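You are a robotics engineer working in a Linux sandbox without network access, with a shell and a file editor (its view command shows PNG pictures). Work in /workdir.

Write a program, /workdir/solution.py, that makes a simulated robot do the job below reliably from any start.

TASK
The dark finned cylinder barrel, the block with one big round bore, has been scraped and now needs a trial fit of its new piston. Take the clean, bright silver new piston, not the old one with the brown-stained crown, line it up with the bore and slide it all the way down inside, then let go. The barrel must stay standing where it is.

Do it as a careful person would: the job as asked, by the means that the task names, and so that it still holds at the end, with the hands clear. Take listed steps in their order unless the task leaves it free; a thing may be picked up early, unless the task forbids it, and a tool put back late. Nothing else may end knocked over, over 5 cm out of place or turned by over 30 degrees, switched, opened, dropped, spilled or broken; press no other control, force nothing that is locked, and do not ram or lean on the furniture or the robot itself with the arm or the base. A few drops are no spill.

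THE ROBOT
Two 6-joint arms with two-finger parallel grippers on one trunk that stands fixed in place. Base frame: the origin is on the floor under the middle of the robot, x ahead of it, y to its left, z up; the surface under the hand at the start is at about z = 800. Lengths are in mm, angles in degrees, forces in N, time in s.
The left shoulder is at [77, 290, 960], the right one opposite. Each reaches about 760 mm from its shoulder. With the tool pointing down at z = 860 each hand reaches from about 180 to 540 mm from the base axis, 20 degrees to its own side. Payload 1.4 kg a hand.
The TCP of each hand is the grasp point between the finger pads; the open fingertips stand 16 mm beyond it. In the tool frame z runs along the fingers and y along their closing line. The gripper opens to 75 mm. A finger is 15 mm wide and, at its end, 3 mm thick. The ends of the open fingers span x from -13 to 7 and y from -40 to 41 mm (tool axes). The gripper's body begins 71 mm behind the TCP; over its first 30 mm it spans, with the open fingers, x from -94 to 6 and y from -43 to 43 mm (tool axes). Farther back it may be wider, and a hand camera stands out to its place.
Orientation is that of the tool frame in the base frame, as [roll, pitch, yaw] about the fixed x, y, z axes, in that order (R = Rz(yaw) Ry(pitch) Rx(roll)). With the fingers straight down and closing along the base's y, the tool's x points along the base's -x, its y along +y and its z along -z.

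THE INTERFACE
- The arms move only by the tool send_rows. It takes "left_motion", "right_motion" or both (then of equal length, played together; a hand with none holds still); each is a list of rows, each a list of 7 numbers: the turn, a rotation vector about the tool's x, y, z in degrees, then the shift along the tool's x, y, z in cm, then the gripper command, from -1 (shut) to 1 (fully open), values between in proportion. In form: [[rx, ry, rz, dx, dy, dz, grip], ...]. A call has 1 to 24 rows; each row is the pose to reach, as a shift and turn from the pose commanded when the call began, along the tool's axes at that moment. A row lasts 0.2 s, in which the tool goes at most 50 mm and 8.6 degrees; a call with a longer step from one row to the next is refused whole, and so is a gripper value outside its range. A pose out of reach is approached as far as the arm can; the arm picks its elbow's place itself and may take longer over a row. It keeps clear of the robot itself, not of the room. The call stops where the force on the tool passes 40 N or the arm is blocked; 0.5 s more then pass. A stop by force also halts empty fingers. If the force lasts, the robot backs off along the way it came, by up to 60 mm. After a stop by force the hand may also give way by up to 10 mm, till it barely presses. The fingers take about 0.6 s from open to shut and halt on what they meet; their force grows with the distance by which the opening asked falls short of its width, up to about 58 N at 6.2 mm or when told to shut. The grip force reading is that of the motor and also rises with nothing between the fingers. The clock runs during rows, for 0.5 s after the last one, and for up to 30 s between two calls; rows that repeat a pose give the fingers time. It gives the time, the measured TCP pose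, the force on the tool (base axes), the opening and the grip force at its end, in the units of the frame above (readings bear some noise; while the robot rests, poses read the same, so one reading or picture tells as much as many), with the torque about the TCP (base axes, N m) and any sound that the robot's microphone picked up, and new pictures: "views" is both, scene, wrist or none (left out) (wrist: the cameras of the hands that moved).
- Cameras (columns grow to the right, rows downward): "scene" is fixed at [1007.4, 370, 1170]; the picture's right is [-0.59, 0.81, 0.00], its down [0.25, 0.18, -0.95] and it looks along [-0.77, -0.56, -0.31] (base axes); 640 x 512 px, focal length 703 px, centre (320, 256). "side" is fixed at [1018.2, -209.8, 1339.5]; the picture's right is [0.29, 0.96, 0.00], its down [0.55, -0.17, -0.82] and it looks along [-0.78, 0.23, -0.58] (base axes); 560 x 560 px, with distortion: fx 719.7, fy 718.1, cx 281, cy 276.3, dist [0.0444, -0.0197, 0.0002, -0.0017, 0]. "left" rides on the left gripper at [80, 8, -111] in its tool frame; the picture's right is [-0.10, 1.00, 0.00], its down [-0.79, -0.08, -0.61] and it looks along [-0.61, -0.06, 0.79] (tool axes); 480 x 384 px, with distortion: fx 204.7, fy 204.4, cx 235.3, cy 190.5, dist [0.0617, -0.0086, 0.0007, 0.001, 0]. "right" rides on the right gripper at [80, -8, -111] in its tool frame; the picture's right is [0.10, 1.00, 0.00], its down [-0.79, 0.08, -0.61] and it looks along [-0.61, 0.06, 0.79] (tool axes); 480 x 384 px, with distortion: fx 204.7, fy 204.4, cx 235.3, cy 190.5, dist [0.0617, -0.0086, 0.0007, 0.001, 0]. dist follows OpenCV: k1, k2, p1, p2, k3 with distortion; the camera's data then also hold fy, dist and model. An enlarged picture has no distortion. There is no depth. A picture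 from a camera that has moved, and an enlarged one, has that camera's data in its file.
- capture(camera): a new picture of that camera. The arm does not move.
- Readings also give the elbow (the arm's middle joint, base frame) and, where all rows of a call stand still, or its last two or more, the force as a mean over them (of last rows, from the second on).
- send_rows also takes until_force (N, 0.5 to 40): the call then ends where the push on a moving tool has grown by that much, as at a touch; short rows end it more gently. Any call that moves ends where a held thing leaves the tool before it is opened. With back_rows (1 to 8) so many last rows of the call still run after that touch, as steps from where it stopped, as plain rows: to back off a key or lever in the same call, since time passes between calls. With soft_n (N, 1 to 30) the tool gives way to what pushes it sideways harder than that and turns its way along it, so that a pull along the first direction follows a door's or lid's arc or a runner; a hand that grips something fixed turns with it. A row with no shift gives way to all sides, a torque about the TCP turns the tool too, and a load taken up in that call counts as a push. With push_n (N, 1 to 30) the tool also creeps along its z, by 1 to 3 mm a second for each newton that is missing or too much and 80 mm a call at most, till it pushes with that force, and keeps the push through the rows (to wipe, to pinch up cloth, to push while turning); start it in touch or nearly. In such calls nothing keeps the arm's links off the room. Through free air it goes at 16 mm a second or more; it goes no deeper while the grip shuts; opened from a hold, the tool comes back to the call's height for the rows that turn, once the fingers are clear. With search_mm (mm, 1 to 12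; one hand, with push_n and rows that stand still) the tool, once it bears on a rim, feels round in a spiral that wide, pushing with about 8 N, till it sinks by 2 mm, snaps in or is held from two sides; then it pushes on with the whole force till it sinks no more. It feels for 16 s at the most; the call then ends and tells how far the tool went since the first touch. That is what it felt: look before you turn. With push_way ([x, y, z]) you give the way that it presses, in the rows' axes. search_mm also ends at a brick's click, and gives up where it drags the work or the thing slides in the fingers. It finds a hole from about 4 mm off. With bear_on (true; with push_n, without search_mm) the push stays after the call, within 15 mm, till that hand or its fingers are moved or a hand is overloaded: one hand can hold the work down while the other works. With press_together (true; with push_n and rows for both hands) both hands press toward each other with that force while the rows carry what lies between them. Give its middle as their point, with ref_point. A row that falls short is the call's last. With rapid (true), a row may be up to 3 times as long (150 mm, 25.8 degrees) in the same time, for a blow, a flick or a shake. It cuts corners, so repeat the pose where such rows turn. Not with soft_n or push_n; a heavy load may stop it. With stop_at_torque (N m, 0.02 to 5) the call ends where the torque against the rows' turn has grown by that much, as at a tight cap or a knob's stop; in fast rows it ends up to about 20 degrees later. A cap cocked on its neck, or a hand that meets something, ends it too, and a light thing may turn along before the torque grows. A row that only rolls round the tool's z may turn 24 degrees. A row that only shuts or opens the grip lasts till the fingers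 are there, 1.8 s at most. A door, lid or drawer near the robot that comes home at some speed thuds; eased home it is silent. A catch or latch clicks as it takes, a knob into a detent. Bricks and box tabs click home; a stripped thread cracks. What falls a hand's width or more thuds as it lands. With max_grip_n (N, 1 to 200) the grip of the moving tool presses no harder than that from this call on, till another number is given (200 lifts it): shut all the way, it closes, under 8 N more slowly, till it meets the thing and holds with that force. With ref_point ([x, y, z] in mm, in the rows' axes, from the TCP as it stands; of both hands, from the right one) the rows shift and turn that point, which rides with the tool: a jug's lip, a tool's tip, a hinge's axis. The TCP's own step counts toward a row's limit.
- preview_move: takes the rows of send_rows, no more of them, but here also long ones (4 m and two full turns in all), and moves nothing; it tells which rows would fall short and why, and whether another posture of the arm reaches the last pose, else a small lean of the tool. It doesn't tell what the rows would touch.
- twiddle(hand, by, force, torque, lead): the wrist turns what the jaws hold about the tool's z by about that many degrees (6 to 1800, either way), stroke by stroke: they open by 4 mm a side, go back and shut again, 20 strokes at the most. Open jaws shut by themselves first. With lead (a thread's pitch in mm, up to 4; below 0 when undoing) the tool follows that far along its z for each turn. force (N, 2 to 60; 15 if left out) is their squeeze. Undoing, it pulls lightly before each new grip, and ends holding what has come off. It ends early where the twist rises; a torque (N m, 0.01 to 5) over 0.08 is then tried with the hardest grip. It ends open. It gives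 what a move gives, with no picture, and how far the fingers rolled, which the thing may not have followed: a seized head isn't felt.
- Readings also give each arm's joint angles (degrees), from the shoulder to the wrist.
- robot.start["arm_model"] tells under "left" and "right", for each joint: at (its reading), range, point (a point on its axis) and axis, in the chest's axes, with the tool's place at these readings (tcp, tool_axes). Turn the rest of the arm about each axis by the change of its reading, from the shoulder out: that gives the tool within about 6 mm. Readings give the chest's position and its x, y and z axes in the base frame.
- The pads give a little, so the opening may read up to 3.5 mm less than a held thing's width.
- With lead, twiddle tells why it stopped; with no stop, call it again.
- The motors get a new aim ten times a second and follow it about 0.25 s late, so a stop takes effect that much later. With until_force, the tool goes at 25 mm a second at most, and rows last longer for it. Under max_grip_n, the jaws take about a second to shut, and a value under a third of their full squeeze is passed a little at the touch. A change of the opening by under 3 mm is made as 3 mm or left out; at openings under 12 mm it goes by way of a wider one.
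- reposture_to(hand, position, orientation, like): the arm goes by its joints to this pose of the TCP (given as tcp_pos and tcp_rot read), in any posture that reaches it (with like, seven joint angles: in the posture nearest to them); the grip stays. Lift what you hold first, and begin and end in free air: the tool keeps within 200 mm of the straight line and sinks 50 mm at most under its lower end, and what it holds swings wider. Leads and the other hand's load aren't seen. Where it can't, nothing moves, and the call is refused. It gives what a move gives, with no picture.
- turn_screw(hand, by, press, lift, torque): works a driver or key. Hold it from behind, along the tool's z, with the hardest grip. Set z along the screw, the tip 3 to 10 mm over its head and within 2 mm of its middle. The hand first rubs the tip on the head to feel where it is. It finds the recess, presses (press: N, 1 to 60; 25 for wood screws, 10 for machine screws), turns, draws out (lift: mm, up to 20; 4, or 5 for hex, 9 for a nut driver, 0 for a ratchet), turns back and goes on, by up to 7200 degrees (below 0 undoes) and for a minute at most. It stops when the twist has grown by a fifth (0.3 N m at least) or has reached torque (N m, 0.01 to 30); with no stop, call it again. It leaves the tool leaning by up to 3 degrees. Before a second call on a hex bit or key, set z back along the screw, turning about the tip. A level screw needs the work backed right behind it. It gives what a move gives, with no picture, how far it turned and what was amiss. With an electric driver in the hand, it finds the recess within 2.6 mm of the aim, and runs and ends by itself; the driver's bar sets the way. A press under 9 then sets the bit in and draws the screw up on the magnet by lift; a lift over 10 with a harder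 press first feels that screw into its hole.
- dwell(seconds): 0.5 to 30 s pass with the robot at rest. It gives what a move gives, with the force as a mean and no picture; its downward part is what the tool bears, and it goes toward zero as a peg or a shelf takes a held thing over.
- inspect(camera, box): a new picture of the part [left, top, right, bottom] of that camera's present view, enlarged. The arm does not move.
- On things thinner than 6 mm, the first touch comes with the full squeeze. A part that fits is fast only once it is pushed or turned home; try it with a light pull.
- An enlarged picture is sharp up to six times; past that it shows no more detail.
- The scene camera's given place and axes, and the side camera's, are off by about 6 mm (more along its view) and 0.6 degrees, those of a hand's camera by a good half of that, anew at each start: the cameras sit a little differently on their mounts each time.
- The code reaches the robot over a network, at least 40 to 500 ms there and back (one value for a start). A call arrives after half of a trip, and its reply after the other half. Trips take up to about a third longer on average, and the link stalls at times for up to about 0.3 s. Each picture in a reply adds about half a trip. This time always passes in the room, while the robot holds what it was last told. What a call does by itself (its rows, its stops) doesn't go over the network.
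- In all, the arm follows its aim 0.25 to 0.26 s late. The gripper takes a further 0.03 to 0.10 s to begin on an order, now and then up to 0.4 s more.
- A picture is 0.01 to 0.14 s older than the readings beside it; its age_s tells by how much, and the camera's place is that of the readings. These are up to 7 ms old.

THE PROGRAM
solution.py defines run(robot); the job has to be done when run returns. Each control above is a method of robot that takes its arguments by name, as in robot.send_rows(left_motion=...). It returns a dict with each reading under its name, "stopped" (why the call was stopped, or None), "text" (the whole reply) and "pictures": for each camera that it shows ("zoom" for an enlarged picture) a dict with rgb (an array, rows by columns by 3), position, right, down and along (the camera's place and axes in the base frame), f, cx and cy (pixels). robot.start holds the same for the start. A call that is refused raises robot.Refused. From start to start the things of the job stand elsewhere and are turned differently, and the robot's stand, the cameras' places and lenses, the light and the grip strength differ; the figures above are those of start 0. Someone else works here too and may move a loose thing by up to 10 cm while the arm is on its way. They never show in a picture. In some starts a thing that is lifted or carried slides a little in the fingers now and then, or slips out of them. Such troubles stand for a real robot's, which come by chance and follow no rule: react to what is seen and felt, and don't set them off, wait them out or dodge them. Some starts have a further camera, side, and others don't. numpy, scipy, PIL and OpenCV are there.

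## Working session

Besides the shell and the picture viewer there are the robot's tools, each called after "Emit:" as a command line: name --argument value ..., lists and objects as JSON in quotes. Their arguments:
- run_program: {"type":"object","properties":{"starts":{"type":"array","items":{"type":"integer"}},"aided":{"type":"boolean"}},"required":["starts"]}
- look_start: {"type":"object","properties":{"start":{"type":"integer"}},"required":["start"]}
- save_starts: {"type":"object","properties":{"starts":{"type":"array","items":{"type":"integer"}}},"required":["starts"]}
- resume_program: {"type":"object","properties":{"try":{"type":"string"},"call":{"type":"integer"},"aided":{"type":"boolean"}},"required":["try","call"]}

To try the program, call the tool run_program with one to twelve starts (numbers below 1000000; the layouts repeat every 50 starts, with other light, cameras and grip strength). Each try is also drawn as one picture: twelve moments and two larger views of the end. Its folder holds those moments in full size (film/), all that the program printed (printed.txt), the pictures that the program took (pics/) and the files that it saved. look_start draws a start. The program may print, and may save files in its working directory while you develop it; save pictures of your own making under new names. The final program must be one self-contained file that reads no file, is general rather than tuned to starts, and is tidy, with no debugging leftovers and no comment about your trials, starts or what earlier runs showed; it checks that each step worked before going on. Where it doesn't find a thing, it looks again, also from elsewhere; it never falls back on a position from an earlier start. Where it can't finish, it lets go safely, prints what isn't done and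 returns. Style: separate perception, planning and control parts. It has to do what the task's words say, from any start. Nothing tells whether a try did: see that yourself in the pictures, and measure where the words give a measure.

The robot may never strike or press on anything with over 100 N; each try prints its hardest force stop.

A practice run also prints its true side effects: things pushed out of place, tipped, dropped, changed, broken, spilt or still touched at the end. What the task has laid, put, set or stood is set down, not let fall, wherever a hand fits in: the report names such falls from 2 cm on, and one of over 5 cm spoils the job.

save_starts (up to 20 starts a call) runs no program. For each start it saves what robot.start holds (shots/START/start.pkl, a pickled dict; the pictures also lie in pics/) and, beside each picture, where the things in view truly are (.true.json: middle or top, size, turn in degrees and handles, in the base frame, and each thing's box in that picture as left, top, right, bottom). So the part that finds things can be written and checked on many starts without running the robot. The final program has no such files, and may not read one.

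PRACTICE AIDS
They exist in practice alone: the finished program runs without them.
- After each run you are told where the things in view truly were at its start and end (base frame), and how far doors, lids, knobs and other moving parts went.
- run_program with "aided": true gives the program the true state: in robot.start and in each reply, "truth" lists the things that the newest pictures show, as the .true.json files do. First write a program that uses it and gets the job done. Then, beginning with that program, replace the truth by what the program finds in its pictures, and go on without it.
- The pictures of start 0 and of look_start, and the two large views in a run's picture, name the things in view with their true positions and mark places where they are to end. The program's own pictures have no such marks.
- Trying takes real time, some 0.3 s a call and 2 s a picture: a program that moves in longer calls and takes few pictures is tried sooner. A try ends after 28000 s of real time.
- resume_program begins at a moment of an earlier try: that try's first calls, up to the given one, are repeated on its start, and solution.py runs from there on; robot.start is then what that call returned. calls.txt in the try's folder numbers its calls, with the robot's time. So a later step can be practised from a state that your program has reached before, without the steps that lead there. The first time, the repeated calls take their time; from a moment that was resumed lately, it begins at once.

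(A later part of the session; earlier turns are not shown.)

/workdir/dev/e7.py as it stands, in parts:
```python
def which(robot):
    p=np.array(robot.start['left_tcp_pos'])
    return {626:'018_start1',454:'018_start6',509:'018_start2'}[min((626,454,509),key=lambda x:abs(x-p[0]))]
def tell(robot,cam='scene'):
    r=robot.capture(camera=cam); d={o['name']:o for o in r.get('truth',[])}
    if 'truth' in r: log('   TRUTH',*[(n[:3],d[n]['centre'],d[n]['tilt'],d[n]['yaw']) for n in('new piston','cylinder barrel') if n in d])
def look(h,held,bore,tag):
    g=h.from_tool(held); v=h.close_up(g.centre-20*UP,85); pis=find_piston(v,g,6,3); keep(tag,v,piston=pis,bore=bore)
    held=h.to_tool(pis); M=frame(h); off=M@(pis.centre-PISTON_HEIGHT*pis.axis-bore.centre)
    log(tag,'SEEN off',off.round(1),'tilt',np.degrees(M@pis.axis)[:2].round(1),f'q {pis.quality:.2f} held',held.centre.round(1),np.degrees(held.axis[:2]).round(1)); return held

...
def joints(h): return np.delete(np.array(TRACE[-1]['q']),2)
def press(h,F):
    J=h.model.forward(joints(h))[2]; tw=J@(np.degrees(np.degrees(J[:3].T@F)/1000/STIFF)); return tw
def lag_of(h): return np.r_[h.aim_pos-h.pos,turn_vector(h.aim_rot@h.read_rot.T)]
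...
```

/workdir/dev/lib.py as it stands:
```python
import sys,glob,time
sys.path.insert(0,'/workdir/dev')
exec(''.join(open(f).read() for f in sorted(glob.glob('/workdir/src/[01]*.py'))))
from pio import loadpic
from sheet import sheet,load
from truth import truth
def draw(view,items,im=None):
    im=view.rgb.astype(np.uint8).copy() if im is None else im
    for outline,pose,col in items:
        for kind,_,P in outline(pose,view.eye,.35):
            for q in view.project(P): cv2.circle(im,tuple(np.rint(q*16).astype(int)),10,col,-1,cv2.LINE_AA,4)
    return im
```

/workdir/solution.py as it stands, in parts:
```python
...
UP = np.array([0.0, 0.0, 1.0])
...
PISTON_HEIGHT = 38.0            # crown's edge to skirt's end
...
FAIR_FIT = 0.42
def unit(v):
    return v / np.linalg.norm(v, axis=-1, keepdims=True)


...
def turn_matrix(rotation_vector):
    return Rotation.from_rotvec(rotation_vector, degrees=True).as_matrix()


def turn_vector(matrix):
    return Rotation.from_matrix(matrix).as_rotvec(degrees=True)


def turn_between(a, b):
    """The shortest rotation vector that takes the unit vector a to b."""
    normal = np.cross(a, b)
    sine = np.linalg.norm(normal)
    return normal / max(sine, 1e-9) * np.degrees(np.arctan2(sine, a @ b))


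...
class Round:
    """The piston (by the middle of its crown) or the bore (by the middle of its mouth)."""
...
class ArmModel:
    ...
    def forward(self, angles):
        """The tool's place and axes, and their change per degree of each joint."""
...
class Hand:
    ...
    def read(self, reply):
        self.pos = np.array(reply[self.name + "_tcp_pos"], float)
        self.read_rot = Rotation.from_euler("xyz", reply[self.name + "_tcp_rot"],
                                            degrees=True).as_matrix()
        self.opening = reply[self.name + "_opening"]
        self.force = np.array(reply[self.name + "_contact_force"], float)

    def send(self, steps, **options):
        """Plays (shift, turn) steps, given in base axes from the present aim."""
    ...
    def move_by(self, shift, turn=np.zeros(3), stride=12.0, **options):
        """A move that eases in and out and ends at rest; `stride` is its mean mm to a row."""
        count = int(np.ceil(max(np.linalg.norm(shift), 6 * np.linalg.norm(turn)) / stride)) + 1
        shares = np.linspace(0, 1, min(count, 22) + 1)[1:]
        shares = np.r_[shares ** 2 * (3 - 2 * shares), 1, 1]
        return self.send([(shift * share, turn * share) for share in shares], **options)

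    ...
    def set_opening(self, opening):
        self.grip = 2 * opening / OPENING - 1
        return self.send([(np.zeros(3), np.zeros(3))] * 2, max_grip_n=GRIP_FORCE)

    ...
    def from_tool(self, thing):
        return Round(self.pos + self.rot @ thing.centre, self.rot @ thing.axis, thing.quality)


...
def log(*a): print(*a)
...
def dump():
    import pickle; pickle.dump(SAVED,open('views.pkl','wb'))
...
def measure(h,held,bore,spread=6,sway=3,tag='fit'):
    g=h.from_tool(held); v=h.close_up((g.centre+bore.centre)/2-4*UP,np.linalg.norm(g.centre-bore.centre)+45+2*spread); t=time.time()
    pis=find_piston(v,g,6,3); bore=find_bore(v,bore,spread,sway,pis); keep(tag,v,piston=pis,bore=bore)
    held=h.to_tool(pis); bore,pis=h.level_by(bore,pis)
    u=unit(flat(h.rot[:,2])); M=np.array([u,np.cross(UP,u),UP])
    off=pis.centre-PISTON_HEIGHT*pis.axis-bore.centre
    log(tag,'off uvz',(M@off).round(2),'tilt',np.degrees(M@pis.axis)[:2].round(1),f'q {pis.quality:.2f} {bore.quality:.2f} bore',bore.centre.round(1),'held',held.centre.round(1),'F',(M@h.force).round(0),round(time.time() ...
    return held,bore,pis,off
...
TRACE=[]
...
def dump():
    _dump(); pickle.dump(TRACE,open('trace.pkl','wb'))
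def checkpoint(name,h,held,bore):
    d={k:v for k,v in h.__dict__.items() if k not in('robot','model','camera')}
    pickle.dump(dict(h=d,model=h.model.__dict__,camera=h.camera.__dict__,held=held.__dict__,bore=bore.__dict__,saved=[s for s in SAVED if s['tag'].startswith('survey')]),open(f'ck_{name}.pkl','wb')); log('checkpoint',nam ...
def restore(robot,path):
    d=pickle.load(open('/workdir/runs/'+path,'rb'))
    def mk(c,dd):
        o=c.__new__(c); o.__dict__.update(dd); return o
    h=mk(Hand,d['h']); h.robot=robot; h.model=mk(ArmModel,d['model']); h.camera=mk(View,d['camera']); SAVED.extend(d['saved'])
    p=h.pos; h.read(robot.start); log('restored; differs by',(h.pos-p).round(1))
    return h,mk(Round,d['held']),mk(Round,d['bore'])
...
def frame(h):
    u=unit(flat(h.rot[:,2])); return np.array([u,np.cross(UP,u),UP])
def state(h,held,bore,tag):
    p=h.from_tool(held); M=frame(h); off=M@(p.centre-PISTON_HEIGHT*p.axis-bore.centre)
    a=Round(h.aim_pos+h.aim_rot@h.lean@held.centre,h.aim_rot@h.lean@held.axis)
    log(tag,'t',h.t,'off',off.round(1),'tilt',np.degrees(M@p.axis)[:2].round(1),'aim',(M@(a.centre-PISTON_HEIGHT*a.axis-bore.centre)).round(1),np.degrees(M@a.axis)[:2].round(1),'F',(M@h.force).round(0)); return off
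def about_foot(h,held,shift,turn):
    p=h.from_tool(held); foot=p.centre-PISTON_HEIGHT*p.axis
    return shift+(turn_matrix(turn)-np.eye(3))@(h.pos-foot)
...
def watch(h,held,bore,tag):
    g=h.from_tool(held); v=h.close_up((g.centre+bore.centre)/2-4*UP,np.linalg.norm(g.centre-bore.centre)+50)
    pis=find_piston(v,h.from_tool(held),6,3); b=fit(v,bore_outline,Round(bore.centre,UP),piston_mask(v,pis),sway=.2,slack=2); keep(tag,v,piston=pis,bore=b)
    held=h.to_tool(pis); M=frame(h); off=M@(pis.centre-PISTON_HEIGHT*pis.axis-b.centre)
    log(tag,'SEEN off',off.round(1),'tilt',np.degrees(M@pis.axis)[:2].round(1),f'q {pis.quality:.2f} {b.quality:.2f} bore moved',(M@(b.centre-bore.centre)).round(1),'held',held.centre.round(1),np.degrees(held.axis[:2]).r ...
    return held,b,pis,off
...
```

Emit:
resume_program --try "018_start6" --call 31 --aided true

```text
start 6: the program ran to its end; ended at 96 s after 40 calls; force stops 0; side effects: none; picture: runs/020_start6/film.png
truly, at the start (base frame, mm): new piston middle [414.0, -158.0, 820.0], turned 162.0 degrees; cylinder bore top [454.0, 41.0, 800.0], turned -12.0 degrees; dowel pin middle [418.0, 41.0, 888.0], turned -42.0 degrees; cylinder barrel middle [462.0, 47.0, 844.0], turned -42.0 degrees; dowel pin middle [490.0, 41.0, 888.0], turned -42.0 degrees; air filter box middle [684.0, 288.0, 843.0], turned -90.0 degrees
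truly, at the end (base frame, mm): new piston middle [454.0, 41.0, 820.0], turned -179.0 degrees; cylinder bore top [454.0, 41.0, 800.0], turned -12.0 degrees; dowel pin middle [418.0, 41.0, 888.0], turned -42.0 degrees; dowel pin middle [490.0, 41.0, 888.0], turned -42.0 degrees; cylinder barrel middle [462.0, 47.0, 844.0], turned -42.0 degrees; air filter box middle [684.0, 288.0, 843.0], turned -90.0 degrees; petrol bottle middle [782.0, -121.0, 843.0], turned 149.0 degrees; pressure plate middle [634.0, 395.0, 812.0], turned -90.0 degrees; bottle cap middle [847.0, -12.0, 843.0], turned 149.0 degrees
held [-10.2  -0.1   5.3] [-40.6  -0. ]
hover SEEN off [-1.9 -0.2  5.4] tilt [ 1.7 -0.1] q 0.66 0.70 bore moved [-0.   0.3  0. ] held [-10.2  -0.1   5.2] [-40.6  -0. ]
checkpoint c t 61.8
low t 63.6 off [-2.  -0.1  3.5] tilt [ 1.5 -0.2] aim [ 1.4 -1.3  3.4] [ 0.8 -0. ] F [-0. -1.  2.]
lag [ 2.99 -1.15 -0.21] [-0.14 -0.7   0.11] press [-4.29  0.02 -6.33] [ 0.01  1.41 -0.02]
down t 65.0 off [-2.4 -0.   2.4] tilt [ 1.5 -0.2] aim [ 1.4 -1.3  1.4] [ 0.8 -0. ] F [ 0. -0.  2.]
down t 66.4 off [-2.2 -0.8  0.5] tilt [ 1.4 -0.2] aim [ 1.4 -1.3 -0.6] [ 0.8 -0. ] F [1. 1. 1.]
down t 67.8 off [-1.3 -0.6 -0.6] tilt [ 1.2 -0.2] aim [ 1.4 -1.3 -2.6] [ 0.8 -0. ] F [-1.  0.  2.]
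down t 69.2 off [-0.7 -0.5 -1.2] tilt [ 0.9 -0.2] aim [ 1.4 -1.3 -4.6] [ 0.8 -0. ] F [-0.  1.  3.]
down t 70.5 off [-0.1 -0.2 -4.1] tilt [ 1.  -0.2] aim [ 1.4 -1.3 -6.6] [ 0.8 -0. ] F [ 1. -1.  2.]
down SEEN off [ 0.  -0.8 -3.5] tilt [ 1.1 -0.1] q 0.63 held [-10.2  -0.1   5.2] [-40.7  -0. ]
   TRUTH ('new', [454.0, 41.0, 904.0], 1, -180.0) ('cyl', [462.0, 47.0, 844.0], 0, -42.0)
checkpoint d t 70.5
in t 72.6 off [-0.3 -0.4 -7.2] tilt [ 0.8 -0.2] aim [ -1.8  -2.  -10.2] [0.7 0.1] F [3. 0. 1.]
in t 74.0 off [-0.5  0.1 -8.8] tilt [ 0.6 -0.2] aim [ -2.1  -1.6 -14. ] [0.7 0.1] F [0. 0. 3.]
in SEEN off [-0.2 -0.7 -8.5] tilt [ 0.4 -0.1] q 0.56 held [-10.2  -0.1   5.1] [-40.6  -0. ]
in t 77.3 off [-0.4 -0.7 -9.9] tilt [ 0.3 -0.2] aim [ -2.1  -1.9 -15.3] [0.7 0.1] F [1. 1. 2.]
in t 78.7 off [ -0.5  -0.6 -10.5] tilt [ 0.2 -0.2] aim [ -2.3  -1.9 -16.7] [0.7 0.1] F [-0.  0.  3.]
in SEEN off [ -0.3  -1.1 -10. ] tilt [ 0.3 -0.1] q 0.57 held [-10.1  -0.1   5.1] [-40.7  -0. ]
in t 82.2 off [ -1.   -1.4 -13.8] tilt [ 0.2 -0.1] aim [ -7.6  -2.3 -23.5] [2.2 0.1] F [0. 0. 2.]
in t 83.6 off [ -1.   -1.5 -15.8] tilt [ 0.2 -0.2] aim [ -8.3  -2.5 -27.3] [2.2 0.1] F [1. 1. 2.]
in SEEN off [  1.6  -1.7 -16.5] tilt [ 0.8 -0.4] q 0.50 held [-11.8   0.2   7.8] [-41.1  -0.3]
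in t 86.8 off [  1.8  -0.8 -19.1] tilt [ 0.4 -0.3] aim [ -5.8  -2.8 -30.1] [2.2 0.1] F [0. 0. 2.]
in SEEN off [ -2.3  -0.1 -17.7] tilt [-0.4 -0.5] q 0.46 held [-9.3  1.1  3.9] [-40.5  -0.7]
   TRUTH ('new', [454.0, 41.0, 890.0], 0, -180.0) ('cyl', [462.0, 47.0, 844.0], 0, -42.0)
opened 91.0 []
   TRUTH ('new', [454.0, 41.0, 820.0], 0, -179.0) ('cyl', [462.0, 47.0, 844.0], 0, -42.0)
   TRUTH ('new', [454.0, 41.0, 820.0], 0, -179.0) ('cyl', [462.0, 47.0, 844.0], 0, -42.0)
   TRUTH ('new', [454.0, 41.0, 820.0], 0, -179.0) ('cyl', [462.0, 47.0, 844.0], 0, -42.0)
```

```bash
cd /workdir && python dev/vv.py 020_start6 in,end,down 4 | cut -c1-60
```

```text
12 down [337.5 117.8 954. ] [('piston', array([453.7,  31.4,
13 in [336.8 118.3 947.4] [('piston', array([453.2,  32. , 9
14 in [336.5 118.1 945.4] [('piston', array([452.9,  31.6, 9
15 in [335.1 117.7 939.2] [('piston', array([454.3,  29.8, 9
16 in [335.  118.2 936.1] [('piston', array([451.2,  33.6, 9
17 end [329.8 121.2 992.5] []
```

View /workdir/dev/s.png

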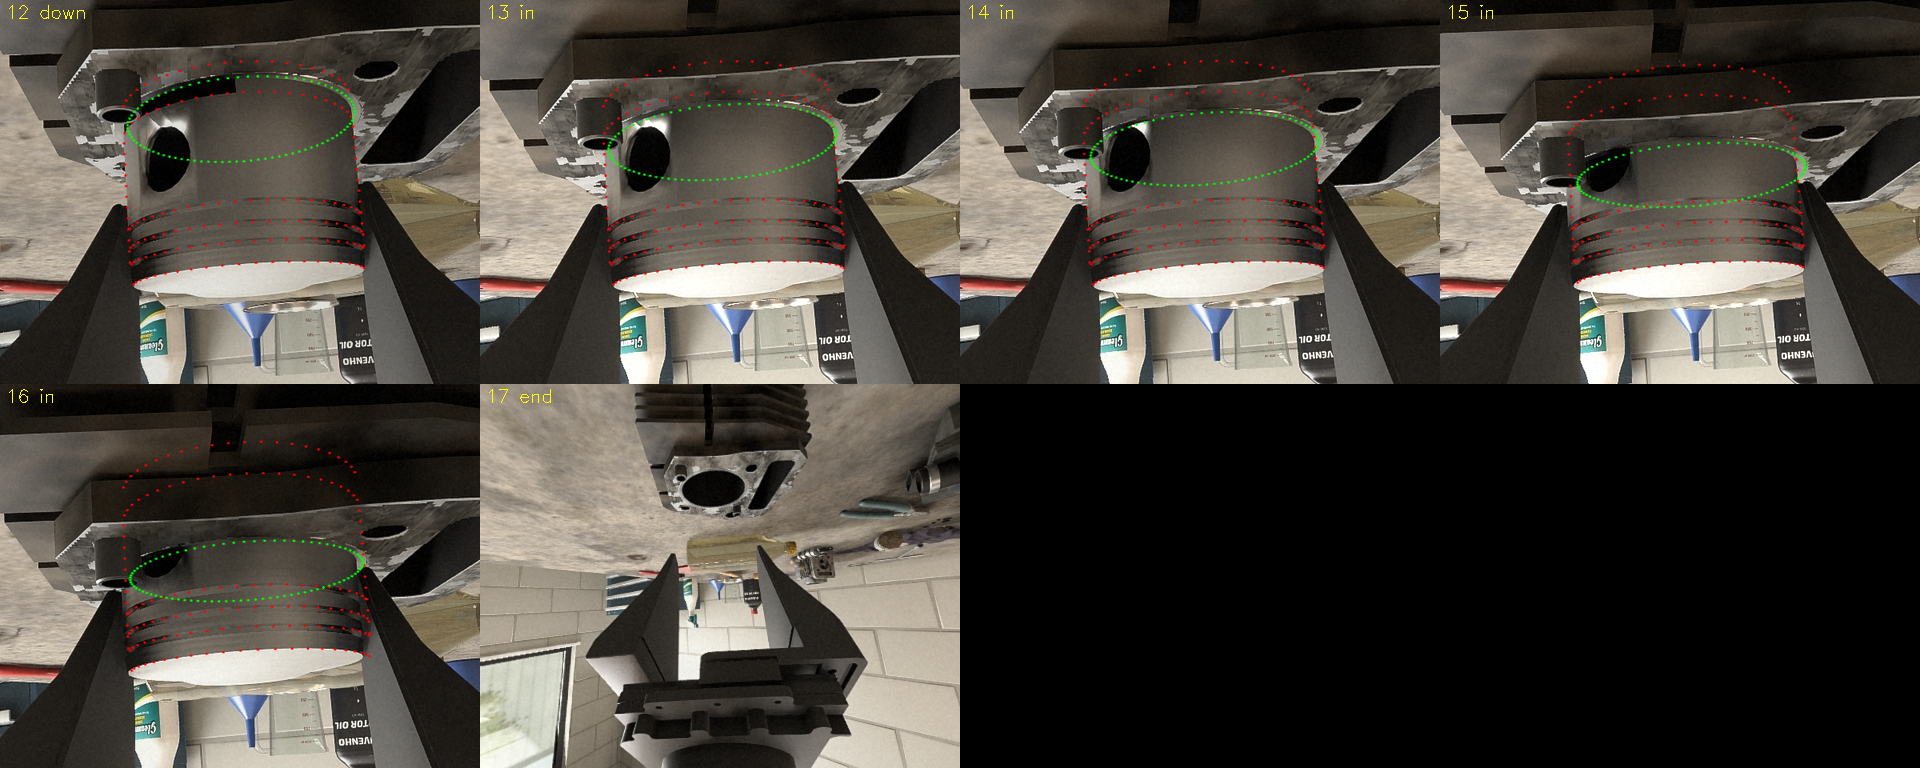

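Emit:
resume_program --try "018_start1" --call 26 --aided true

```text
start 1: the program ran to its end; ended at 110 s after 39 calls; force stops 0; side effects: new piston is still touched; picture: runs/021_start1/film.png
truly, at the start (base frame, mm): new piston middle [494.0, -30.0, 820.0], turned -72.0 degrees; cylinder bore top [626.0, 151.0, 800.0], turned -119.0 degrees; dowel pin middle [616.0, 117.0, 888.0], turned -149.0 degrees; dowel pin middle [636.0, 185.0, 888.0], turned -148.0 degrees; cylinder barrel middle [629.0, 142.0, 844.0], turned -149.0 degrees; air filter box middle [734.0, 338.0, 843.0], turned -90.0 degrees
truly, at the end (base frame, mm): new piston middle [634.0, 149.0, 908.0], turned -49.0 degrees; cylinder bore top [626.0, 151.0, 800.0], turned -118.0 degrees; dowel pin middle [616.0, 117.0, 888.0], turned -148.0 degrees; dowel pin middle [636.0, 185.0, 888.0], turned -148.0 degrees; cylinder barrel middle [629.0, 142.0, 844.0], turned -148.0 degrees; air filter box middle [734.0, 338.0, 843.0], turned -90.0 degrees; bottle cap middle [897.0, 38.0, 843.0], turned 149.0 degrees; pliers middle [920.0, 220.0, 808.0], turned 38.0 degrees; petrol bottle middle [832.0, -71.0, 843.0], turned 149.0 degrees; pressure plate middle [684.0, 445.0, 812.0], turned -90.0 degrees; pipe-handled hammer middle [846.0, 405.0, 813.0], turned -96.0 degrees; large spanner middle [650.0, 525.0, 804.0], turned 144.0 degrees; engine bracket middle [655.0, 548.0, 802.0], turned 144.0 degrees; tommy bar middle [717.0, 553.0, 804.0], turned -71.0 degrees; deep socket middle [758.0, 544.0, 811.0], turned -100.0 degrees
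-1.6 -0.8  7.6] tilt [1.8 0.1] q 0.62 0.78 bore moved [ 0.1  0.7 -0.1] held [-4.3 -0.   5. ] [-44.3   0.1]
checkpoint c t 75.8
low t 78.5 off [-0.9 -0.3  6.8] tilt [1.7 0.1] aim [ 4.8 -0.3  6.7] [ 0.7 -0.1] F [-1.  0. -0.]
lag [ 5.06 -0.1  -0.14] [ 0.14 -0.95 -0.08] press [-4.25 -0.08 -8.57] [-0.04  1.61  0.01]
down t 80.2 off [-0.6 -0.7  4.6] tilt [1.8 0.1] aim [ 4.8 -0.3  4.7] [ 0.7 -0.1] F [-2.  0.  0.]
down t 81.8 off [ 0.1 -0.9  3.4] tilt [1.6 0.1] aim [ 4.8 -0.3  2.7] [ 0.7 -0.1] F [-1.  1.  1.]
down t 83.5 off [ 0.1 -1.2  1.8] tilt [1.5 0.1] aim [ 4.8 -0.3  0.7] [ 0.7 -0.1] F [-0.  0.  1.]
down t 85.1 off [ 0.5 -0.9  0.2] tilt [1.5 0.1] aim [ 4.8 -0.3 -1.3] [ 0.7 -0.1] F [0. 1. 1.]
down t 86.8 off [ 1.3 -1.1 -0.1] tilt [1.2 0.1] aim [ 4.8 -0.3 -3.3] [ 0.7 -0.1] F [ 0. -0.  2.]
down t 88.4 off [ 3.2 -1.1 -0.2] tilt [0.9 0.1] aim [ 4.8 -0.3 -5.3] [ 0.7 -0.1] F [-0. -0.  3.]
down t 90.1 off [ 4.8 -0.6 -0.7] tilt [0.6 0.1] aim [ 4.8 -0.3 -7.3] [ 0.7 -0.1] F [-2.  0.  2.]
down SEEN off [ 5.1 -0.9 -0.1] tilt [0.3 0. ] q 0.65 held [-4.3 -0.   4.9] [-44.2   0.1]
   TRUTH ('new', [632.0, 149.0, 908.0], 0, -49.0) ('cyl', [629.0, 142.0, 844.0], 0, -149.0)
checkpoint d t 90.1
in t 93.0 off [ 6.4 -1.9 -0.6] tilt [-0.1  0.1] aim [ 5.4 -1.  -9.1] [ 0.7 -0.1] F [1. 0. 2.]
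in t 94.7 off [ 6.5 -2.1 -0.7] tilt [-0.1  0.1] aim [ 6.7 -2.  -9.7] [ 0.7 -0.1] F [-3. -1.  2.]
in SEEN off [ 6.8 -2.2 -0.3] tilt [-0.1  0. ] q 0.65 held [-4.3 -0.   4.9] [-44.2   0.1]
in t 97.1 off [ 6.5 -2.1 -0.7] tilt [-0.1  0.1] aim [ 7.  -2.3 -9.4] [ 0.7 -0.1] F [-1.  0.  1.]
in t 98.7 off [ 6.6 -2.2 -0.7] tilt [-0.1  0.1] aim [ 6.7 -2.3 -9.8] [ 0.7 -0.1] F [-3.  1.  1.]
in SEEN off [ 6.9 -2.2 -0.4] tilt [-0.1  0. ] q 0.66 held [-4.3 -0.   4.9] [-44.2   0.1]
in t 101.5 off [ 6.6 -2.2 -1.2] tilt [0.  0.1] aim [  1.7  -2.4 -18.4] [ 2.3 -0.1] F [-6. -0.  2.]
in t 103.2 off [ 6.7 -2.1 -1.2] tilt [0.  0.1] aim [  1.4  -2.4 -19.3] [ 2.3 -0.1] F [-6.  1.  3.]
in SEEN off [ 7.1 -2.3 -1. ] tilt [0. 0.] q 0.66 held [-4.3 -0.   4.9] [-44.2   0.1]
in t 105.6 off [ 6.8 -2.2 -1.1] tilt [0.  0.1] aim [  1.9  -2.5 -19.1] [ 2.3 -0.1] F [-6. -1.  2.]
in t 107.3 off [ 6.8 -2.1 -1.1] tilt [0.  0.1] aim [  1.5  -2.4 -19.2] [ 2.3 -0.1] F [-6.  1.  3.]
in SEEN off [ 6.9 -2.3 -1. ] tilt [-0.  0.] q 0.66 held [-4.3 -0.   4.9] [-44.2   0.1]
in SEEN off [ 6.9 -2.3 -1. ] tilt [-0.  0.] q 0.66 held [-4.3 -0.   4.9] [-44.2   0.1]
   TRUTH ('new', [634.0, 149.0, 908.0], 0, -49.0) ('cyl', [629.0, 142.0, 844.0], 0, -148.0)
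```

Emit:
resume_program --try "018_start2" --call 25 --aided true

```text
start 2: the program ran to its end; ended at 96 s after 39 calls; force stops 0; side effects: new piston is still touched; picture: runs/022_start2/film.png
truly, at the start (base frame, mm): new piston middle [427.0, 57.0, 820.0], turned -120.0 degrees; dowel pin middle [494.0, 156.0, 888.0], turned -157.0 degrees; dowel pin middle [524.0, 220.0, 888.0], turned -157.0 degrees; cylinder barrel middle [511.0, 178.0, 844.0], turned -157.0 degrees; air filter box middle [684.0, 388.0, 843.0], turned -90.0 degrees
truly, at the end (base frame, mm): new piston middle [515.0, 185.0, 908.0], turned -101.0 degrees; cylinder bore top [509.0, 188.0, 800.0], turned -127.0 degrees; dowel pin middle [494.0, 156.0, 888.0], turned -157.0 degrees; dowel pin middle [524.0, 220.0, 888.0], turned -157.0 degrees; cylinder barrel middle [511.0, 178.0, 844.0], turned -157.0 degrees; air filter box middle [684.0, 388.0, 843.0], turned -90.0 degrees; petrol bottle middle [782.0, -21.0, 843.0], turned 149.0 degrees; bottle cap middle [847.0, 88.0, 843.0], turned 149.0 degrees; pliers middle [870.0, 270.0, 808.0], turned 38.0 degrees; large spanner middle [600.0, 575.0, 804.0], turned 144.0 degrees; pipe-handled hammer middle [796.0, 455.0, 813.0], turned -96.0 degrees; engine bracket middle [605.0, 598.0, 802.0], turned 144.0 degrees
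q 0.74 0.78 bore moved [0.  0.8 0. ] held [-3.1  0.   4.4] [-41.7   0.3]
checkpoint c t 65.0
low t 67.4 off [-2.1 -1.6  5.2] tilt [ 2. -0.] aim [ 2.9 -1.6  5.4] [ 0.8 -0.2] F [-1.  0. -0.]
lag [ 4.16 -0.09  0.2 ] [ 0.21 -1.19  0.12] press [-4.24  0.02 -6.03] [ 0.01  1.37 -0.02]
down t 68.9 off [-1.1 -1.7  4.3] tilt [1.8 0. ] aim [ 2.9 -1.6  3.4] [ 0.8 -0.2] F [-1.  0.  2.]
down t 70.4 off [-0.3 -1.8  2.2] tilt [1.8 0. ] aim [ 2.9 -1.6  1.4] [ 0.8 -0.2] F [-1.  1.  1.]
down t 72.0 off [-0.6 -1.6  0.7] tilt [1.8 0. ] aim [ 2.9 -1.6 -0.6] [ 0.8 -0.2] F [-0.  1.  1.]
down t 73.5 off [-0.6 -1.   0.4] tilt [1.7 0. ] aim [ 2.9 -1.6 -2.6] [ 0.8 -0.2] F [0. 1. 2.]
down t 75.0 off [-0.1 -1.6 -0.1] tilt [1.5 0. ] aim [ 2.9 -1.6 -4.6] [ 0.8 -0.2] F [-1.  0.  3.]
down t 76.5 off [ 0.6 -1.9 -0.2] tilt [1.3 0. ] aim [ 2.9 -1.6 -6.6] [ 0.8 -0.2] F [-0.  0.  4.]
down t 78.0 off [ 1.2 -2.2 -0.4] tilt [1.1 0.1] aim [ 2.9 -1.6 -8.6] [ 0.8 -0.2] F [-1.  0.  6.]
down SEEN off [ 1.8 -1.9 -0.5] tilt [1. 0.] q 0.65 held [-3.4 -0.   4.9] [-41.6   0.4]
   TRUTH ('new', [510.0, 186.0, 908.0], 1, -101.0) ('cyl', [512.0, 178.0, 844.0], 1, -157.0)
checkpoint d t 78.0
in t 80.6 off [ 1.3 -2.3 -0.1] tilt [0.3 0. ] aim [ 1.5 -1.7 -6.4] [ 0.2 -0.2] F [2. 1. 2.]
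in t 82.1 off [ 1.4 -2.2 -0. ] tilt [0.2 0. ] aim [ 0.9 -2.1 -6.1] [ 0.2 -0.2] F [1. 1. 3.]
   unsteady [ 1.1  1.  -0.5]
in SEEN off [ 1.9 -1.4 -0.6] tilt [ 0.  -0.1] q 0.71 held [-3.1  0.1  4.5] [-41.7   0.3]
in t 85.7 off [ 3.3 -1.3 -0.3] tilt [-0.2 -0. ] aim [ 1.6 -1.3 -6.7] [ 0.2 -0.2] F [-2. -1.  2.]
in t 87.2 off [ 3.3 -1.2 -0.3] tilt [-0.2 -0. ] aim [ 2.9 -1.2 -6.5] [ 0.2 -0.2] F [-4.  1.  2.]
in SEEN off [ 3.4 -1.1 -0.7] tilt [-0.2 -0.1] q 0.72 held [-3.1  0.1  4.4] [-41.7   0.3]
in t 89.7 off [ 4.6 -1.9 -0.6] tilt [-0.7  0.1] aim [ -2.3  -0.9 -13.3] [ 1.6 -0.2] F [-2.  1.  2.]
in t 91.2 off [ 4.7 -2.2 -0.6] tilt [-0.6  0. ] aim [ -1.2  -1.7 -13.3] [ 1.7 -0.2] F [-4.  1.  0.]
in SEEN off [ 5.2 -1.8 -0.8] tilt [-0.7 -0. ] q 0.73 held [-3.1  0.   4.4] [-41.7   0.3]
in t 93.4 off [ 5.8 -2.2 -0.6] tilt [-0.6  0.1] aim [ -0.6  -1.6 -13.6] [ 1.7 -0.2] F [-4.  0.  1.]
in t 94.9 off [ 5.9 -2.2 -0.6] tilt [-0.6  0.1] aim [  0.1  -2.  -13.3] [ 1.7 -0.2] F [-5.  1.  2.]
in SEEN off [ 6.3 -1.9 -1. ] tilt [-0.7 -0.1] q 0.74 held [-3.1  0.   4.4] [-41.7   0.3]
in SEEN off [ 6.3 -1.9 -1. ] tilt [-0.6 -0.1] q 0.74 held [-3.1  0.   4.4] [-41.7   0.3]
   TRUTH ('new', [515.0, 185.0, 908.0], 1, -101.0) ('cyl', [511.0, 178.0, 844.0], 0, -157.0)
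```

```bash
cd /workdir && cat >> dev/e7.py <<'E'
BAND=np.array([.25,.85,-.75,.6,-.3,.3])
def shake_move(h,shift,turn,gains,period=2,lead=3,band=BAND):
    tw=h.model.forward(joints(h))[2]@band; steps=[]
    for k,g in enumerate(gains):
        s=min(1,(k+1)/lead); w=g*(1 if (k//(period//2))%2==0 else -1)
        steps.append((shift*s+w*tw[:3],turn*s+w*tw[3:]))
    return h.send(steps+[(shift,turn)]*2)
def jerr(h):
    J=h.model.forward(joints(h))[2]; return np.linalg.solve(J,lag_of(h))
E
cat > dev/m14.py <<'E'
def run(robot):
  try:
    h,held,bore=restore(robot,which(robot)+'/ck_a.pkl'); M=frame(h); Z=np.zeros(3)
    h.move_by(30*UP)
    for name,g,p in(('none',np.zeros(4),2),('p2 1.5',np.linspace(1.5,.3,12),2),('p2 2.5',np.linspace(2.5,.4,14),2),('p4 1.5',np.repeat(np.linspace(1.5,.4,8),2),4)):
        L=[];E=[]
        for d in([3,0,0],[-3,0,0],[0,3,0],[0,-3,0],[0,0,8],[0,0,-8],[0,0,0]):
            shake_move(h,np.array(d,float)@M,Z,g,p); l=lag_of(h); L.append(np.r_[M@l[:3],(M@l[3:])[:2]]); E.append(jerr(h))
        log(name,'lag mean',np.mean(L,0),'sd',np.std(L,0),'\n    e mean',np.mean(E,0),'sd',np.std(E,0))
  finally: dump()
E
cat src/*.py dev/e[4-7].py dev/m14.py > solution.py
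```

```text
(no output)
```

Emit:
resume_program --try "018_start1" --call 26

```text
start 1: the program ran to its end; ended at 160 s after 29 calls; force stops 0; side effects: new piston is still touched; picture: runs/023_start1/film.png
truly, at the start (base frame, mm): new piston middle [494.0, -30.0, 820.0], turned -72.0 degrees; cylinder bore top [626.0, 151.0, 800.0], turned -119.0 degrees; dowel pin middle [616.0, 117.0, 888.0], turned -149.0 degrees; dowel pin middle [636.0, 185.0, 888.0], turned -148.0 degrees; cylinder barrel middle [629.0, 142.0, 844.0], turned -149.0 degrees; air filter box middle [734.0, 338.0, 843.0], turned -90.0 degrees
truly, at the end (base frame, mm): new piston middle [630.0, 147.0, 971.0], turned -48.0 degrees; cylinder bore top [626.0, 151.0, 800.0], turned -119.0 degrees; dowel pin middle [616.0, 117.0, 888.0], turned -149.0 degrees; dowel pin middle [636.0, 185.0, 888.0], turned -148.0 degrees; cylinder barrel middle [629.0, 142.0, 844.0], turned -149.0 degrees; air filter box middle [734.0, 338.0, 843.0], turned -90.0 degrees; bottle cap middle [897.0, 38.0, 843.0], turned 149.0 degrees; petrol bottle middle [832.0, -71.0, 843.0], turned 149.0 degrees; pliers middle [920.0, 220.0, 808.0], turned 38.0 degrees; pressure plate middle [684.0, 445.0, 812.0], turned -90.0 degrees; pipe-handled hammer middle [846.0, 405.0, 813.0], turned -96.0 degrees; large spanner middle [650.0, 525.0, 804.0], turned 144.0 degrees
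restored; differs by [-0.3  0.1 -0.2]
none lag mean [ 2.36 -1.52 12.24 -0.06 -2.  ] sd [0.81 0.59 3.14 0.03 0.31] 
    e mean [ 0.17 -1.03  0.17 -1.14  0.12  0.25] sd [0.09 0.24 0.48 0.39 0.13 0.09]
p2 1.5 lag mean [ 3.34 -0.23  9.37  0.03 -1.62] sd [0.51 0.7  1.58 0.05 0.22] 
    e mean [ 0.02 -0.45 -0.35 -0.83 -0.06 -0.02] sd [0.08 0.2  0.25 0.19 0.05 0.07]
p2 2.5 lag mean [ 3.55  0.93 10.28  0.11 -1.65] sd [0.49 0.61 2.16 0.05 0.18] 
    e mean [-0.09 -0.41 -0.59 -0.64 -0.09 -0.14] sd [0.07 0.2  0.31 0.23 0.07 0.06]
p4 1.5 lag mean [ 3.58  0.63 10.39  0.05 -1.68] sd [0.59 0.68 1.16 0.05 0.23] 
    e mean [-0.07 -0.43 -0.57 -0.68 -0.07 -0.05] sd [0.08 0.11 0.27 0.32 0.1  0.04]
```

Emit:
resume_program --try "018_start2" --call 25

```text
start 2: the program ran to its end; ended at 149 s after 29 calls; force stops 0; side effects: new piston is still touched; picture: runs/024_start2/film.png
truly, at the start (base frame, mm): new piston middle [427.0, 57.0, 820.0], turned -120.0 degrees; dowel pin middle [494.0, 156.0, 888.0], turned -157.0 degrees; dowel pin middle [524.0, 220.0, 888.0], turned -157.0 degrees; cylinder barrel middle [511.0, 178.0, 844.0], turned -157.0 degrees; air filter box middle [684.0, 388.0, 843.0], turned -90.0 degrees
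truly, at the end (base frame, mm): new piston middle [510.0, 186.0, 961.0], turned -101.0 degrees; cylinder bore top [509.0, 188.0, 800.0], turned -127.0 degrees; dowel pin middle [494.0, 156.0, 888.0], turned -157.0 degrees; dowel pin middle [524.0, 220.0, 888.0], turned -157.0 degrees; cylinder barrel middle [511.0, 178.0, 844.0], turned -157.0 degrees; air filter box middle [684.0, 388.0, 843.0], turned -90.0 degrees; petrol bottle middle [782.0, -21.0, 843.0], turned 149.0 degrees; bottle cap middle [847.0, 88.0, 843.0], turned 149.0 degrees; pliers middle [870.0, 270.0, 808.0], turned 38.0 degrees
restored; differs by [-0.5  0.   0.2]
none lag mean [ 2.22 -0.29  8.37  0.14 -1.57] sd [1.04 0.59 2.38 0.02 0.26] 
    e mean [ 0.12 -0.83 -0.01 -0.73  0.27 -0.02] sd [0.09 0.21 0.47 0.47 0.09 0.09]
p2 1.5 lag mean [ 3.7   0.15  6.65 -0.01 -1.41] sd [0.67 0.44 1.28 0.07 0.23] 
    e mean [-0.02 -0.35 -0.29 -0.77  0.03 -0.03] sd [0.06 0.17 0.16 0.14 0.1  0.07]
p2 2.5 lag mean [ 3.92 -0.28  7.4   0.02 -1.55] sd [0.47 0.28 1.1  0.05 0.17] 
    e mean [ 0.05 -0.42 -0.3  -0.84  0.08 -0.03] sd [0.04 0.18 0.25 0.19 0.09 0.06]
p4 1.5 lag mean [ 3.44  0.28  6.45  0.05 -1.37] sd [0.56 0.44 1.12 0.04 0.15] 
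    e mean [-0.04 -0.37 -0.24 -0.77  0.   -0.14] sd [0.09 0.13 0.14 0.15 0.15 0.13]
```

```bash
cd /workdir && cat >> dev/e7.py <<'E'
def pose_for(h,held,bore,M,off,tilt):
    """twist from the present measured pose that puts the foot at off with that forward tilt"""
    p=h.from_tool(held); foot=p.centre-PISTON_HEIGHT*p.axis
    turn=turn_between(p.axis,unit(UP+np.tan(np.radians(tilt))*M[0]))
    return np.r_[about_foot(h,held,bore.centre+np.array(off,float)@M-foot,turn),turn]
def shake_to(h,tw,gains,lead=3):
    return shake_move(h,h.pos+tw[:3]-h.aim_pos,turn_vector(turn_matrix(tw[3:])@h.read_rot@h.aim_rot.T),gains,2,lead)
ANNEAL=np.linspace(2,.5,10)
def hover(h,held,bore,M,target,tilt,lag,tol,tries):
    for k in range(tries):
        shake_to(h,pose_for(h,held,bore,M,target,tilt)+lag,ANNEAL); lag=(lag+lag_of(h))/2 if tol<1 else lag_of(h)
        held,b,pis,off=watch(h,held,bore,'hover')
        if b.quality>FAIR_FIT: bore=Round(b.centre,UP)
        if np.linalg.norm((off-target)[:2])<tol and abs(off[2]-target[2])<3: break
    return held,bore,lag
E
cat > dev/m15.py <<'E'
def run(robot):
  try:
    h,held,bore=restore(robot,which(robot)+'/ck_a.pkl'); M=frame(h); Z=np.zeros(3); T=3.5
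    shake_move(h,Z,Z,ANNEAL) if TRACE or h.move_by(Z) else 0; lag=lag_of(h)
    held,bore,pis,off=measure(h,held,bore)
    held,bore,lag=hover(h,held,bore,M,[-2,0,15],T,lag,1.5,2)
    held,bore,lag=hover(h,held,bore,M,[-2,0,7],T,lag,.8,4); checkpoint('c',h,held,bore); log('lag',M@lag[:3],M@lag[3:])
    G=np.r_[np.full(6,1.5),1.1,.7]
    for u in(-2,-1,0,1,2):
        shake_to(h,pose_for(h,held,bore,M,[u,0,0],T)+lag+press(h,-1*UP),G); off=state(h,held,bore,'scrub')
        if off[2]<-1.5 or off[0]>1.8: break
    held=look(h,held,bore,'down'); tell(robot); checkpoint('d',h,held,bore); at=off.copy()
    for k in range(8):
        if off[2]<-16 or off[2]>-1: break
        shake_to(h,pose_for(h,held,bore,M,[at[0],at[1],off[2]],0)+lag+press(h,-1*UP),G); off=state(h,held,bore,'in')
    held=look(h,held,bore,'in'); tell(robot)
    if off[2]<-3: r=h.set_opening(57); tell(robot)
  except SystemExit: log('gave up')
  finally: dump()
E
cat src/*.py dev/e[4-7].py dev/m15.py > solution.py
```

```text
(no output)
```

Emit:
resume_program --try "018_start1" --call 26 --aided true

```text
start 1: the program ran to its end; ended at 108 s after 25 calls; force stops 0; side effects: dowel is still touched; picture: runs/025_start1/film.png
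truly, at the start (base frame, mm): new piston middle [494.0, -30.0, 820.0], turned -72.0 degrees; cylinder bore top [626.0, 151.0, 800.0], turned -119.0 degrees; dowel pin middle [616.0, 117.0, 888.0], turned -149.0 degrees; dowel pin middle [636.0, 185.0, 888.0], turned -148.0 degrees; cylinder barrel middle [629.0, 142.0, 844.0], turned -149.0 degrees; air filter box middle [734.0, 338.0, 843.0], turned -90.0 degrees
truly, at the end (base frame, mm): new piston middle [626.0, 151.0, 820.0], turned -48.0 degrees; cylinder bore top [626.0, 151.0, 800.0], turned -118.0 degrees; dowel pin middle [616.0, 117.0, 888.0], turned -148.0 degrees; dowel pin middle [636.0, 186.0, 888.0], turned -148.0 degrees; cylinder barrel middle [629.0, 142.0, 844.0], turned -148.0 degrees; air filter box middle [734.0, 338.0, 843.0], turned -90.0 degrees; bottle cap middle [897.0, 38.0, 843.0], turned 149.0 degrees; pressure plate middle [684.0, 445.0, 812.0], turned -90.0 degrees; pliers middle [920.0, 220.0, 808.0], turned 38.0 degrees; petrol bottle middle [832.0, -71.0, 843.0], turned 149.0 degrees; pipe-handled hammer middle [846.0, 405.0, 813.0], turned -96.0 degrees; large spanner middle [650.0, 525.0, 804.0], turned 144.0 degrees
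restored; differs by [-0.3  0.1 -0.2]
fit off uvz [ 5.16 -2.45 29.93] tilt [-0.7  0.1] q 0.64 0.84 bore [625.2 148.4 900.5] held [-4.3 -0.1  4.9] F [-0. -0. -2.] 0.3
hover SEEN off [-2.7  1.7 18.9] tilt [ 3.5 -0.2] q 0.60 0.81 bore moved [ 0.4  0.1 -0.8] held [-4.3 -0.1  5.1] [-44.3   0.1]
hover SEEN off [-2.7 -1.1 15.8] tilt [3.6 0.1] q 0.58 0.81 bore moved [0.1 0.4 0. ] held [-4.3 -0.   5.1] [-44.4   0.1]
hover SEEN off [0.2 0.9 9.3] tilt [ 3.2 -0.1] q 0.64 0.78 bore moved [-0.1 -0.6 -0.3] held [-4.3 -0.1  5. ] [-44.3   0.1]
hover SEEN off [-1.9  0.7  5.3] tilt [3.1 0. ] q 0.65 0.80 bore moved [0.  0.  0.4] held [-4.3 -0.1  5. ] [-44.2   0.1]
checkpoint c t 78.6
lag [ 3.64 -0.06  8.14] [ 0.04 -1.34 -0.  ]
scrub t 82.2 off [-1.9  0.6 -0.9] tilt [ 3.8 -0.1] aim [-2.7 -0.1 -0.2] [ 3.7 -0. ] F [ 2. -0.  1.]
scrub t 85.1 off [-0.8 -0.3 -1.1] tilt [ 3.6 -0.1] aim [-1.8 -0.1 -0.2] [ 3.7 -0. ] F [ 1. -0.  0.]
scrub t 87.9 off [-0.4  0.4 -1.3] tilt [ 3.4 -0.2] aim [-0.8 -0.1 -0.2] [ 3.7 -0. ] F [ 1.  0. -0.]
scrub t 90.7 off [-1.2  0.2 -1.8] tilt [ 3.8 -0.1] aim [ 0.2 -0.1 -0.2] [ 3.7 -0. ] F [-3. -0. -2.]
down SEEN off [-0.9  0.  -1.5] tilt [ 3.7 -0.1] q 0.64 held [-4.3 -0.   5. ] [-44.2   0.1]
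   TRUTH ('new', [627.0, 151.0, 907.0], 4, -48.0) ('cyl', [629.0, 142.0, 844.0], 0, -149.0)
checkpoint d t 90.7
in t 94.7 off [-1.1 -0.3 -6.9] tilt [ 0.5 -0. ] aim [-1.9  0.1 -2. ] [ 0.2 -0. ] F [ 2.  1. -2.]
in t 97.6 off [ -0.9  -1.2 -10.5] tilt [ 0.3 -0. ] aim [-2.2  0.1 -7.4] [ 0.3 -0. ] F [ 4.  0. -1.]
in t 100.4 off [ -1.4   0.1 -13.2] tilt [0. 0.] aim [ -2.2   0.1 -11. ] [ 0.3 -0. ] F [-4. -0. -3.]
in t 103.2 off [ -1.   -0.1 -16.2] tilt [0. 0.] aim [ -2.2   0.1 -13.8] [ 0.3 -0. ] F [ 2.  1. -1.]
in SEEN off [ -1.3  -0.1 -16.1] tilt [ 0.1 -0.1] q 0.48 held [-4.  -0.   4.7] [-44.3   0.1]
   TRUTH ('new', [626.0, 151.0, 892.0], 0, -48.0) ('cyl', [629.0, 142.0, 844.0], 0, -148.0)
   TRUTH ('new', [626.0, 151.0, 820.0], 0, -48.0) ('cyl', [629.0, 142.0, 844.0], 0, -148.0)
```

Emit:
resume_program --try "018_start2" --call 25 --aided true

```text
start 2: the program ran to its end; ended at 79 s after 16 calls; force stops 0; side effects: new piston is still touched; picture: runs/026_start2/film.png
truly, at the start (base frame, mm): new piston middle [427.0, 57.0, 820.0], turned -120.0 degrees; dowel pin middle [494.0, 156.0, 888.0], turned -157.0 degrees; dowel pin middle [524.0, 220.0, 888.0], turned -157.0 degrees; cylinder barrel middle [511.0, 178.0, 844.0], turned -157.0 degrees; air filter box middle [684.0, 388.0, 843.0], turned -90.0 degrees
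truly, at the end (base frame, mm): new piston middle [511.0, 188.0, 907.0], turned -102.0 degrees; cylinder bore top [509.0, 188.0, 800.0], turned -127.0 degrees; dowel pin middle [494.0, 156.0, 888.0], turned -157.0 degrees; dowel pin middle [524.0, 220.0, 888.0], turned -157.0 degrees; cylinder barrel middle [511.0, 178.0, 844.0], turned -157.0 degrees; air filter box middle [684.0, 388.0, 843.0], turned -90.0 degrees; petrol bottle middle [782.0, -21.0, 843.0], turned 149.0 degrees; bottle cap middle [847.0, 88.0, 843.0], turned 149.0 degrees; pliers middle [870.0, 270.0, 808.0], turned 38.0 degrees
restored; differs by [-0.5  0.   0.2]
fit off uvz [ 2.95 -0.44 22.83] tilt [-0.4 -0. ] q 0.69 0.87 bore [510.9 187.4 888.4] held [-3.1  0.   4.6] F [ 3.  0. -0.] 0.3
hover SEEN off [-2.4 -0.  17. ] tilt [ 3.3 -0.1] q 0.70 0.86 bore moved [-0.   0.1  0.1] held [-3.   0.1  4.4] [-41.7   0.3]
hover SEEN off [-2.5  0.2  7. ] tilt [ 3.3 -0.2] q 0.73 0.81 bore moved [ 0.   0.5 -0.1] held [-3.   0.1  4.3] [-41.6   0.3]
checkpoint c t 63.1
lag [ 4.72 -0.11  5.42] [-0.07 -1.31  0.  ]
scrub t 66.4 off [-2.  -0.7 -0.1] tilt [3.4 0. ] aim [-1.4 -0.2 -0.5] [3.5 0. ] F [-1.  0. -1.]
scrub t 69.1 off [-1.3  0.4 -0.3] tilt [ 3.6 -0. ] aim [-0.5 -0.2 -0.5] [3.5 0. ] F [ 0.  0. -0.]
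scrub t 71.8 off [-0.3 -0.3 -0.4] tilt [3.9 0. ] aim [ 0.5 -0.2 -0.4] [3.5 0. ] F [ 1. -0.  1.]
scrub t 74.5 off [-0.2 -0.9 -0.3] tilt [ 4.1 -0. ] aim [ 1.5 -0.2 -0.4] [3.5 0.1] F [-0.  0.  0.]
scrub t 77.2 off [-0.2 -0.9 -0.3] tilt [ 4.3 -0.1] aim [ 2.5 -0.2 -0.4] [3.5 0. ] F [3. 1. 2.]
down SEEN off [ 0.4 -0.5 -0.9] tilt [ 4.2 -0.1] q 0.74 held [-3.1  0.1  4.4] [-41.6   0.3]
   TRUTH ('new', [511.0, 188.0, 907.0], 4, -102.0) ('cyl', [511.0, 178.0, 844.0], 0, -157.0)
checkpoint d t 77.2
in SEEN off [ 0.3 -0.5 -0.9] tilt [ 4.2 -0.1] q 0.74 held [-3.1  0.1  4.4] [-41.6   0.3]
   TRUTH ('new', [511.0, 188.0, 907.0], 4, -102.0) ('cyl', [511.0, 178.0, 844.0], 0, -157.0)
```

```bash
cd /workdir && python - <<'E'
s=open('dev/m15.py').read()
a=s.index("    G=np.r_"); b=s.index("    held=look(h,held,bore,'in')")
s=s[:a]+'''    G=np.r_[np.full(6,1.5),1.1,.7]; GL=np.r_[np.full(10,1.5),1.1,.7]
    shake_to(h,pose_for(h,held,bore,M,[-2,0,0],T)+lag+press(h,-1*UP),G); off=state(h,held,bore,'land')
    shake_to(h,pose_for(h,held,bore,M,[1,0,0],T)+lag+press(h,-1*UP),GL,8); off=state(h,held,bore,'scrub')
    shake_to(h,pose_for(h,held,bore,M,[1,0,-1],0)+lag+press(h,-1*UP),GL,8); off=state(h,held,bore,'right')
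    held=look(h,held,bore,'down'); tell(robot); checkpoint('d',h,held,bore); at=off.copy()
    for k in range(8):
        if off[2]<-12 or off[2]>-2: break
        shake_to(h,pose_for(h,held,bore,M,[at[0],at[1],off[2]],0)+lag+press(h,-1*UP),G); off=state(h,held,bore,'in')
'''+s[b:]
s=s.replace("r=h.set_opening(57); tell(robot)","r=h.set_opening(57); h.move_by(50*UP); tell(robot)")
open('dev/m16.py','w').write(s)
E
cat src/*.py dev/e[4-7].py dev/m16.py > solution.py
```

```text
(no output)
```

Emit:
resume_program --try "018_start2" --call 25 --aided true

```text
start 2: the program ran to its end; ended at 75 s after 14 calls; force stops 0; side effects: new piston is still touched; picture: runs/027_start2/film.png
truly, at the start (base frame, mm): new piston middle [427.0, 57.0, 820.0], turned -120.0 degrees; dowel pin middle [494.0, 156.0, 888.0], turned -157.0 degrees; dowel pin middle [524.0, 220.0, 888.0], turned -157.0 degrees; cylinder barrel middle [511.0, 178.0, 844.0], turned -157.0 degrees; air filter box middle [684.0, 388.0, 843.0], turned -90.0 degrees
truly, at the end (base frame, mm): new piston middle [509.0, 188.0, 908.0], turned -101.0 degrees; cylinder bore top [509.0, 188.0, 800.0], turned -127.0 degrees; dowel pin middle [494.0, 156.0, 888.0], turned -157.0 degrees; dowel pin middle [524.0, 220.0, 888.0], turned -157.0 degrees; cylinder barrel middle [511.0, 178.0, 844.0], turned -157.0 degrees; air filter box middle [684.0, 388.0, 843.0], turned -90.0 degrees; petrol bottle middle [782.0, -21.0, 843.0], turned 149.0 degrees; bottle cap middle [847.0, 88.0, 843.0], turned 149.0 degrees; pliers middle [870.0, 270.0, 808.0], turned 38.0 degrees
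restored; differs by [-0.5  0.   0.2]
fit off uvz [ 2.95 -0.44 22.84] tilt [-0.4 -0. ] q 0.68 0.87 bore [510.9 187.4 888.4] held [-3.1  0.   4.5] F [ 3.  0. -0.] 0.2
hover SEEN off [-2.1  0.4 17.1] tilt [ 3.2 -0.1] q 0.71 0.86 bore moved [ 0.  -0.4  0.1] held [-3.   0.   4.4] [-41.7   0.3]
hover SEEN off [-2.3 -0.7  7.4] tilt [ 3.4 -0. ] q 0.73 0.80 bore moved [-0.   1.  -0.2] held [-3.1  0.   4.4] [-41.6   0.3]
checkpoint c t 63.2
lag [4.31 0.12 5.27] [ 0.01 -1.22  0.04]
land t 66.6 off [-1.8 -0.4 -0. ] tilt [3.5 0. ] aim [-1.9  0.2 -0.6] [ 3.6 -0. ] F [ 1. -0.  0.]
scrub t 70.1 off [-0.4 -0.2 -0.3] tilt [3.6 0.1] aim [ 1.   0.1 -0.6] [ 3.6 -0. ] F [-2.  1. -1.]
right t 73.6 off [-0.2 -0.1 -0.2] tilt [ 0.3 -0.1] aim [ 1.   0.1 -1.6] [ 0.1 -0. ] F [-2. -0.  1.]
down SEEN off [ 0.6  0.4 -0.3] tilt [ 0.1 -0.1] q 0.73 held [-3.4  0.   4.7] [-41.6   0.3]
   TRUTH ('new', [509.0, 188.0, 908.0], 0, -101.0) ('cyl', [511.0, 178.0, 844.0], 0, -157.0)
checkpoint d t 73.6
in SEEN off [ 0.6  0.4 -0.3] tilt [ 0.1 -0.1] q 0.74 held [-3.4  0.   4.7] [-41.5   0.3]
   TRUTH ('new', [509.0, 188.0, 908.0], 0, -101.0) ('cyl', [511.0, 178.0, 844.0], 0, -157.0)
```

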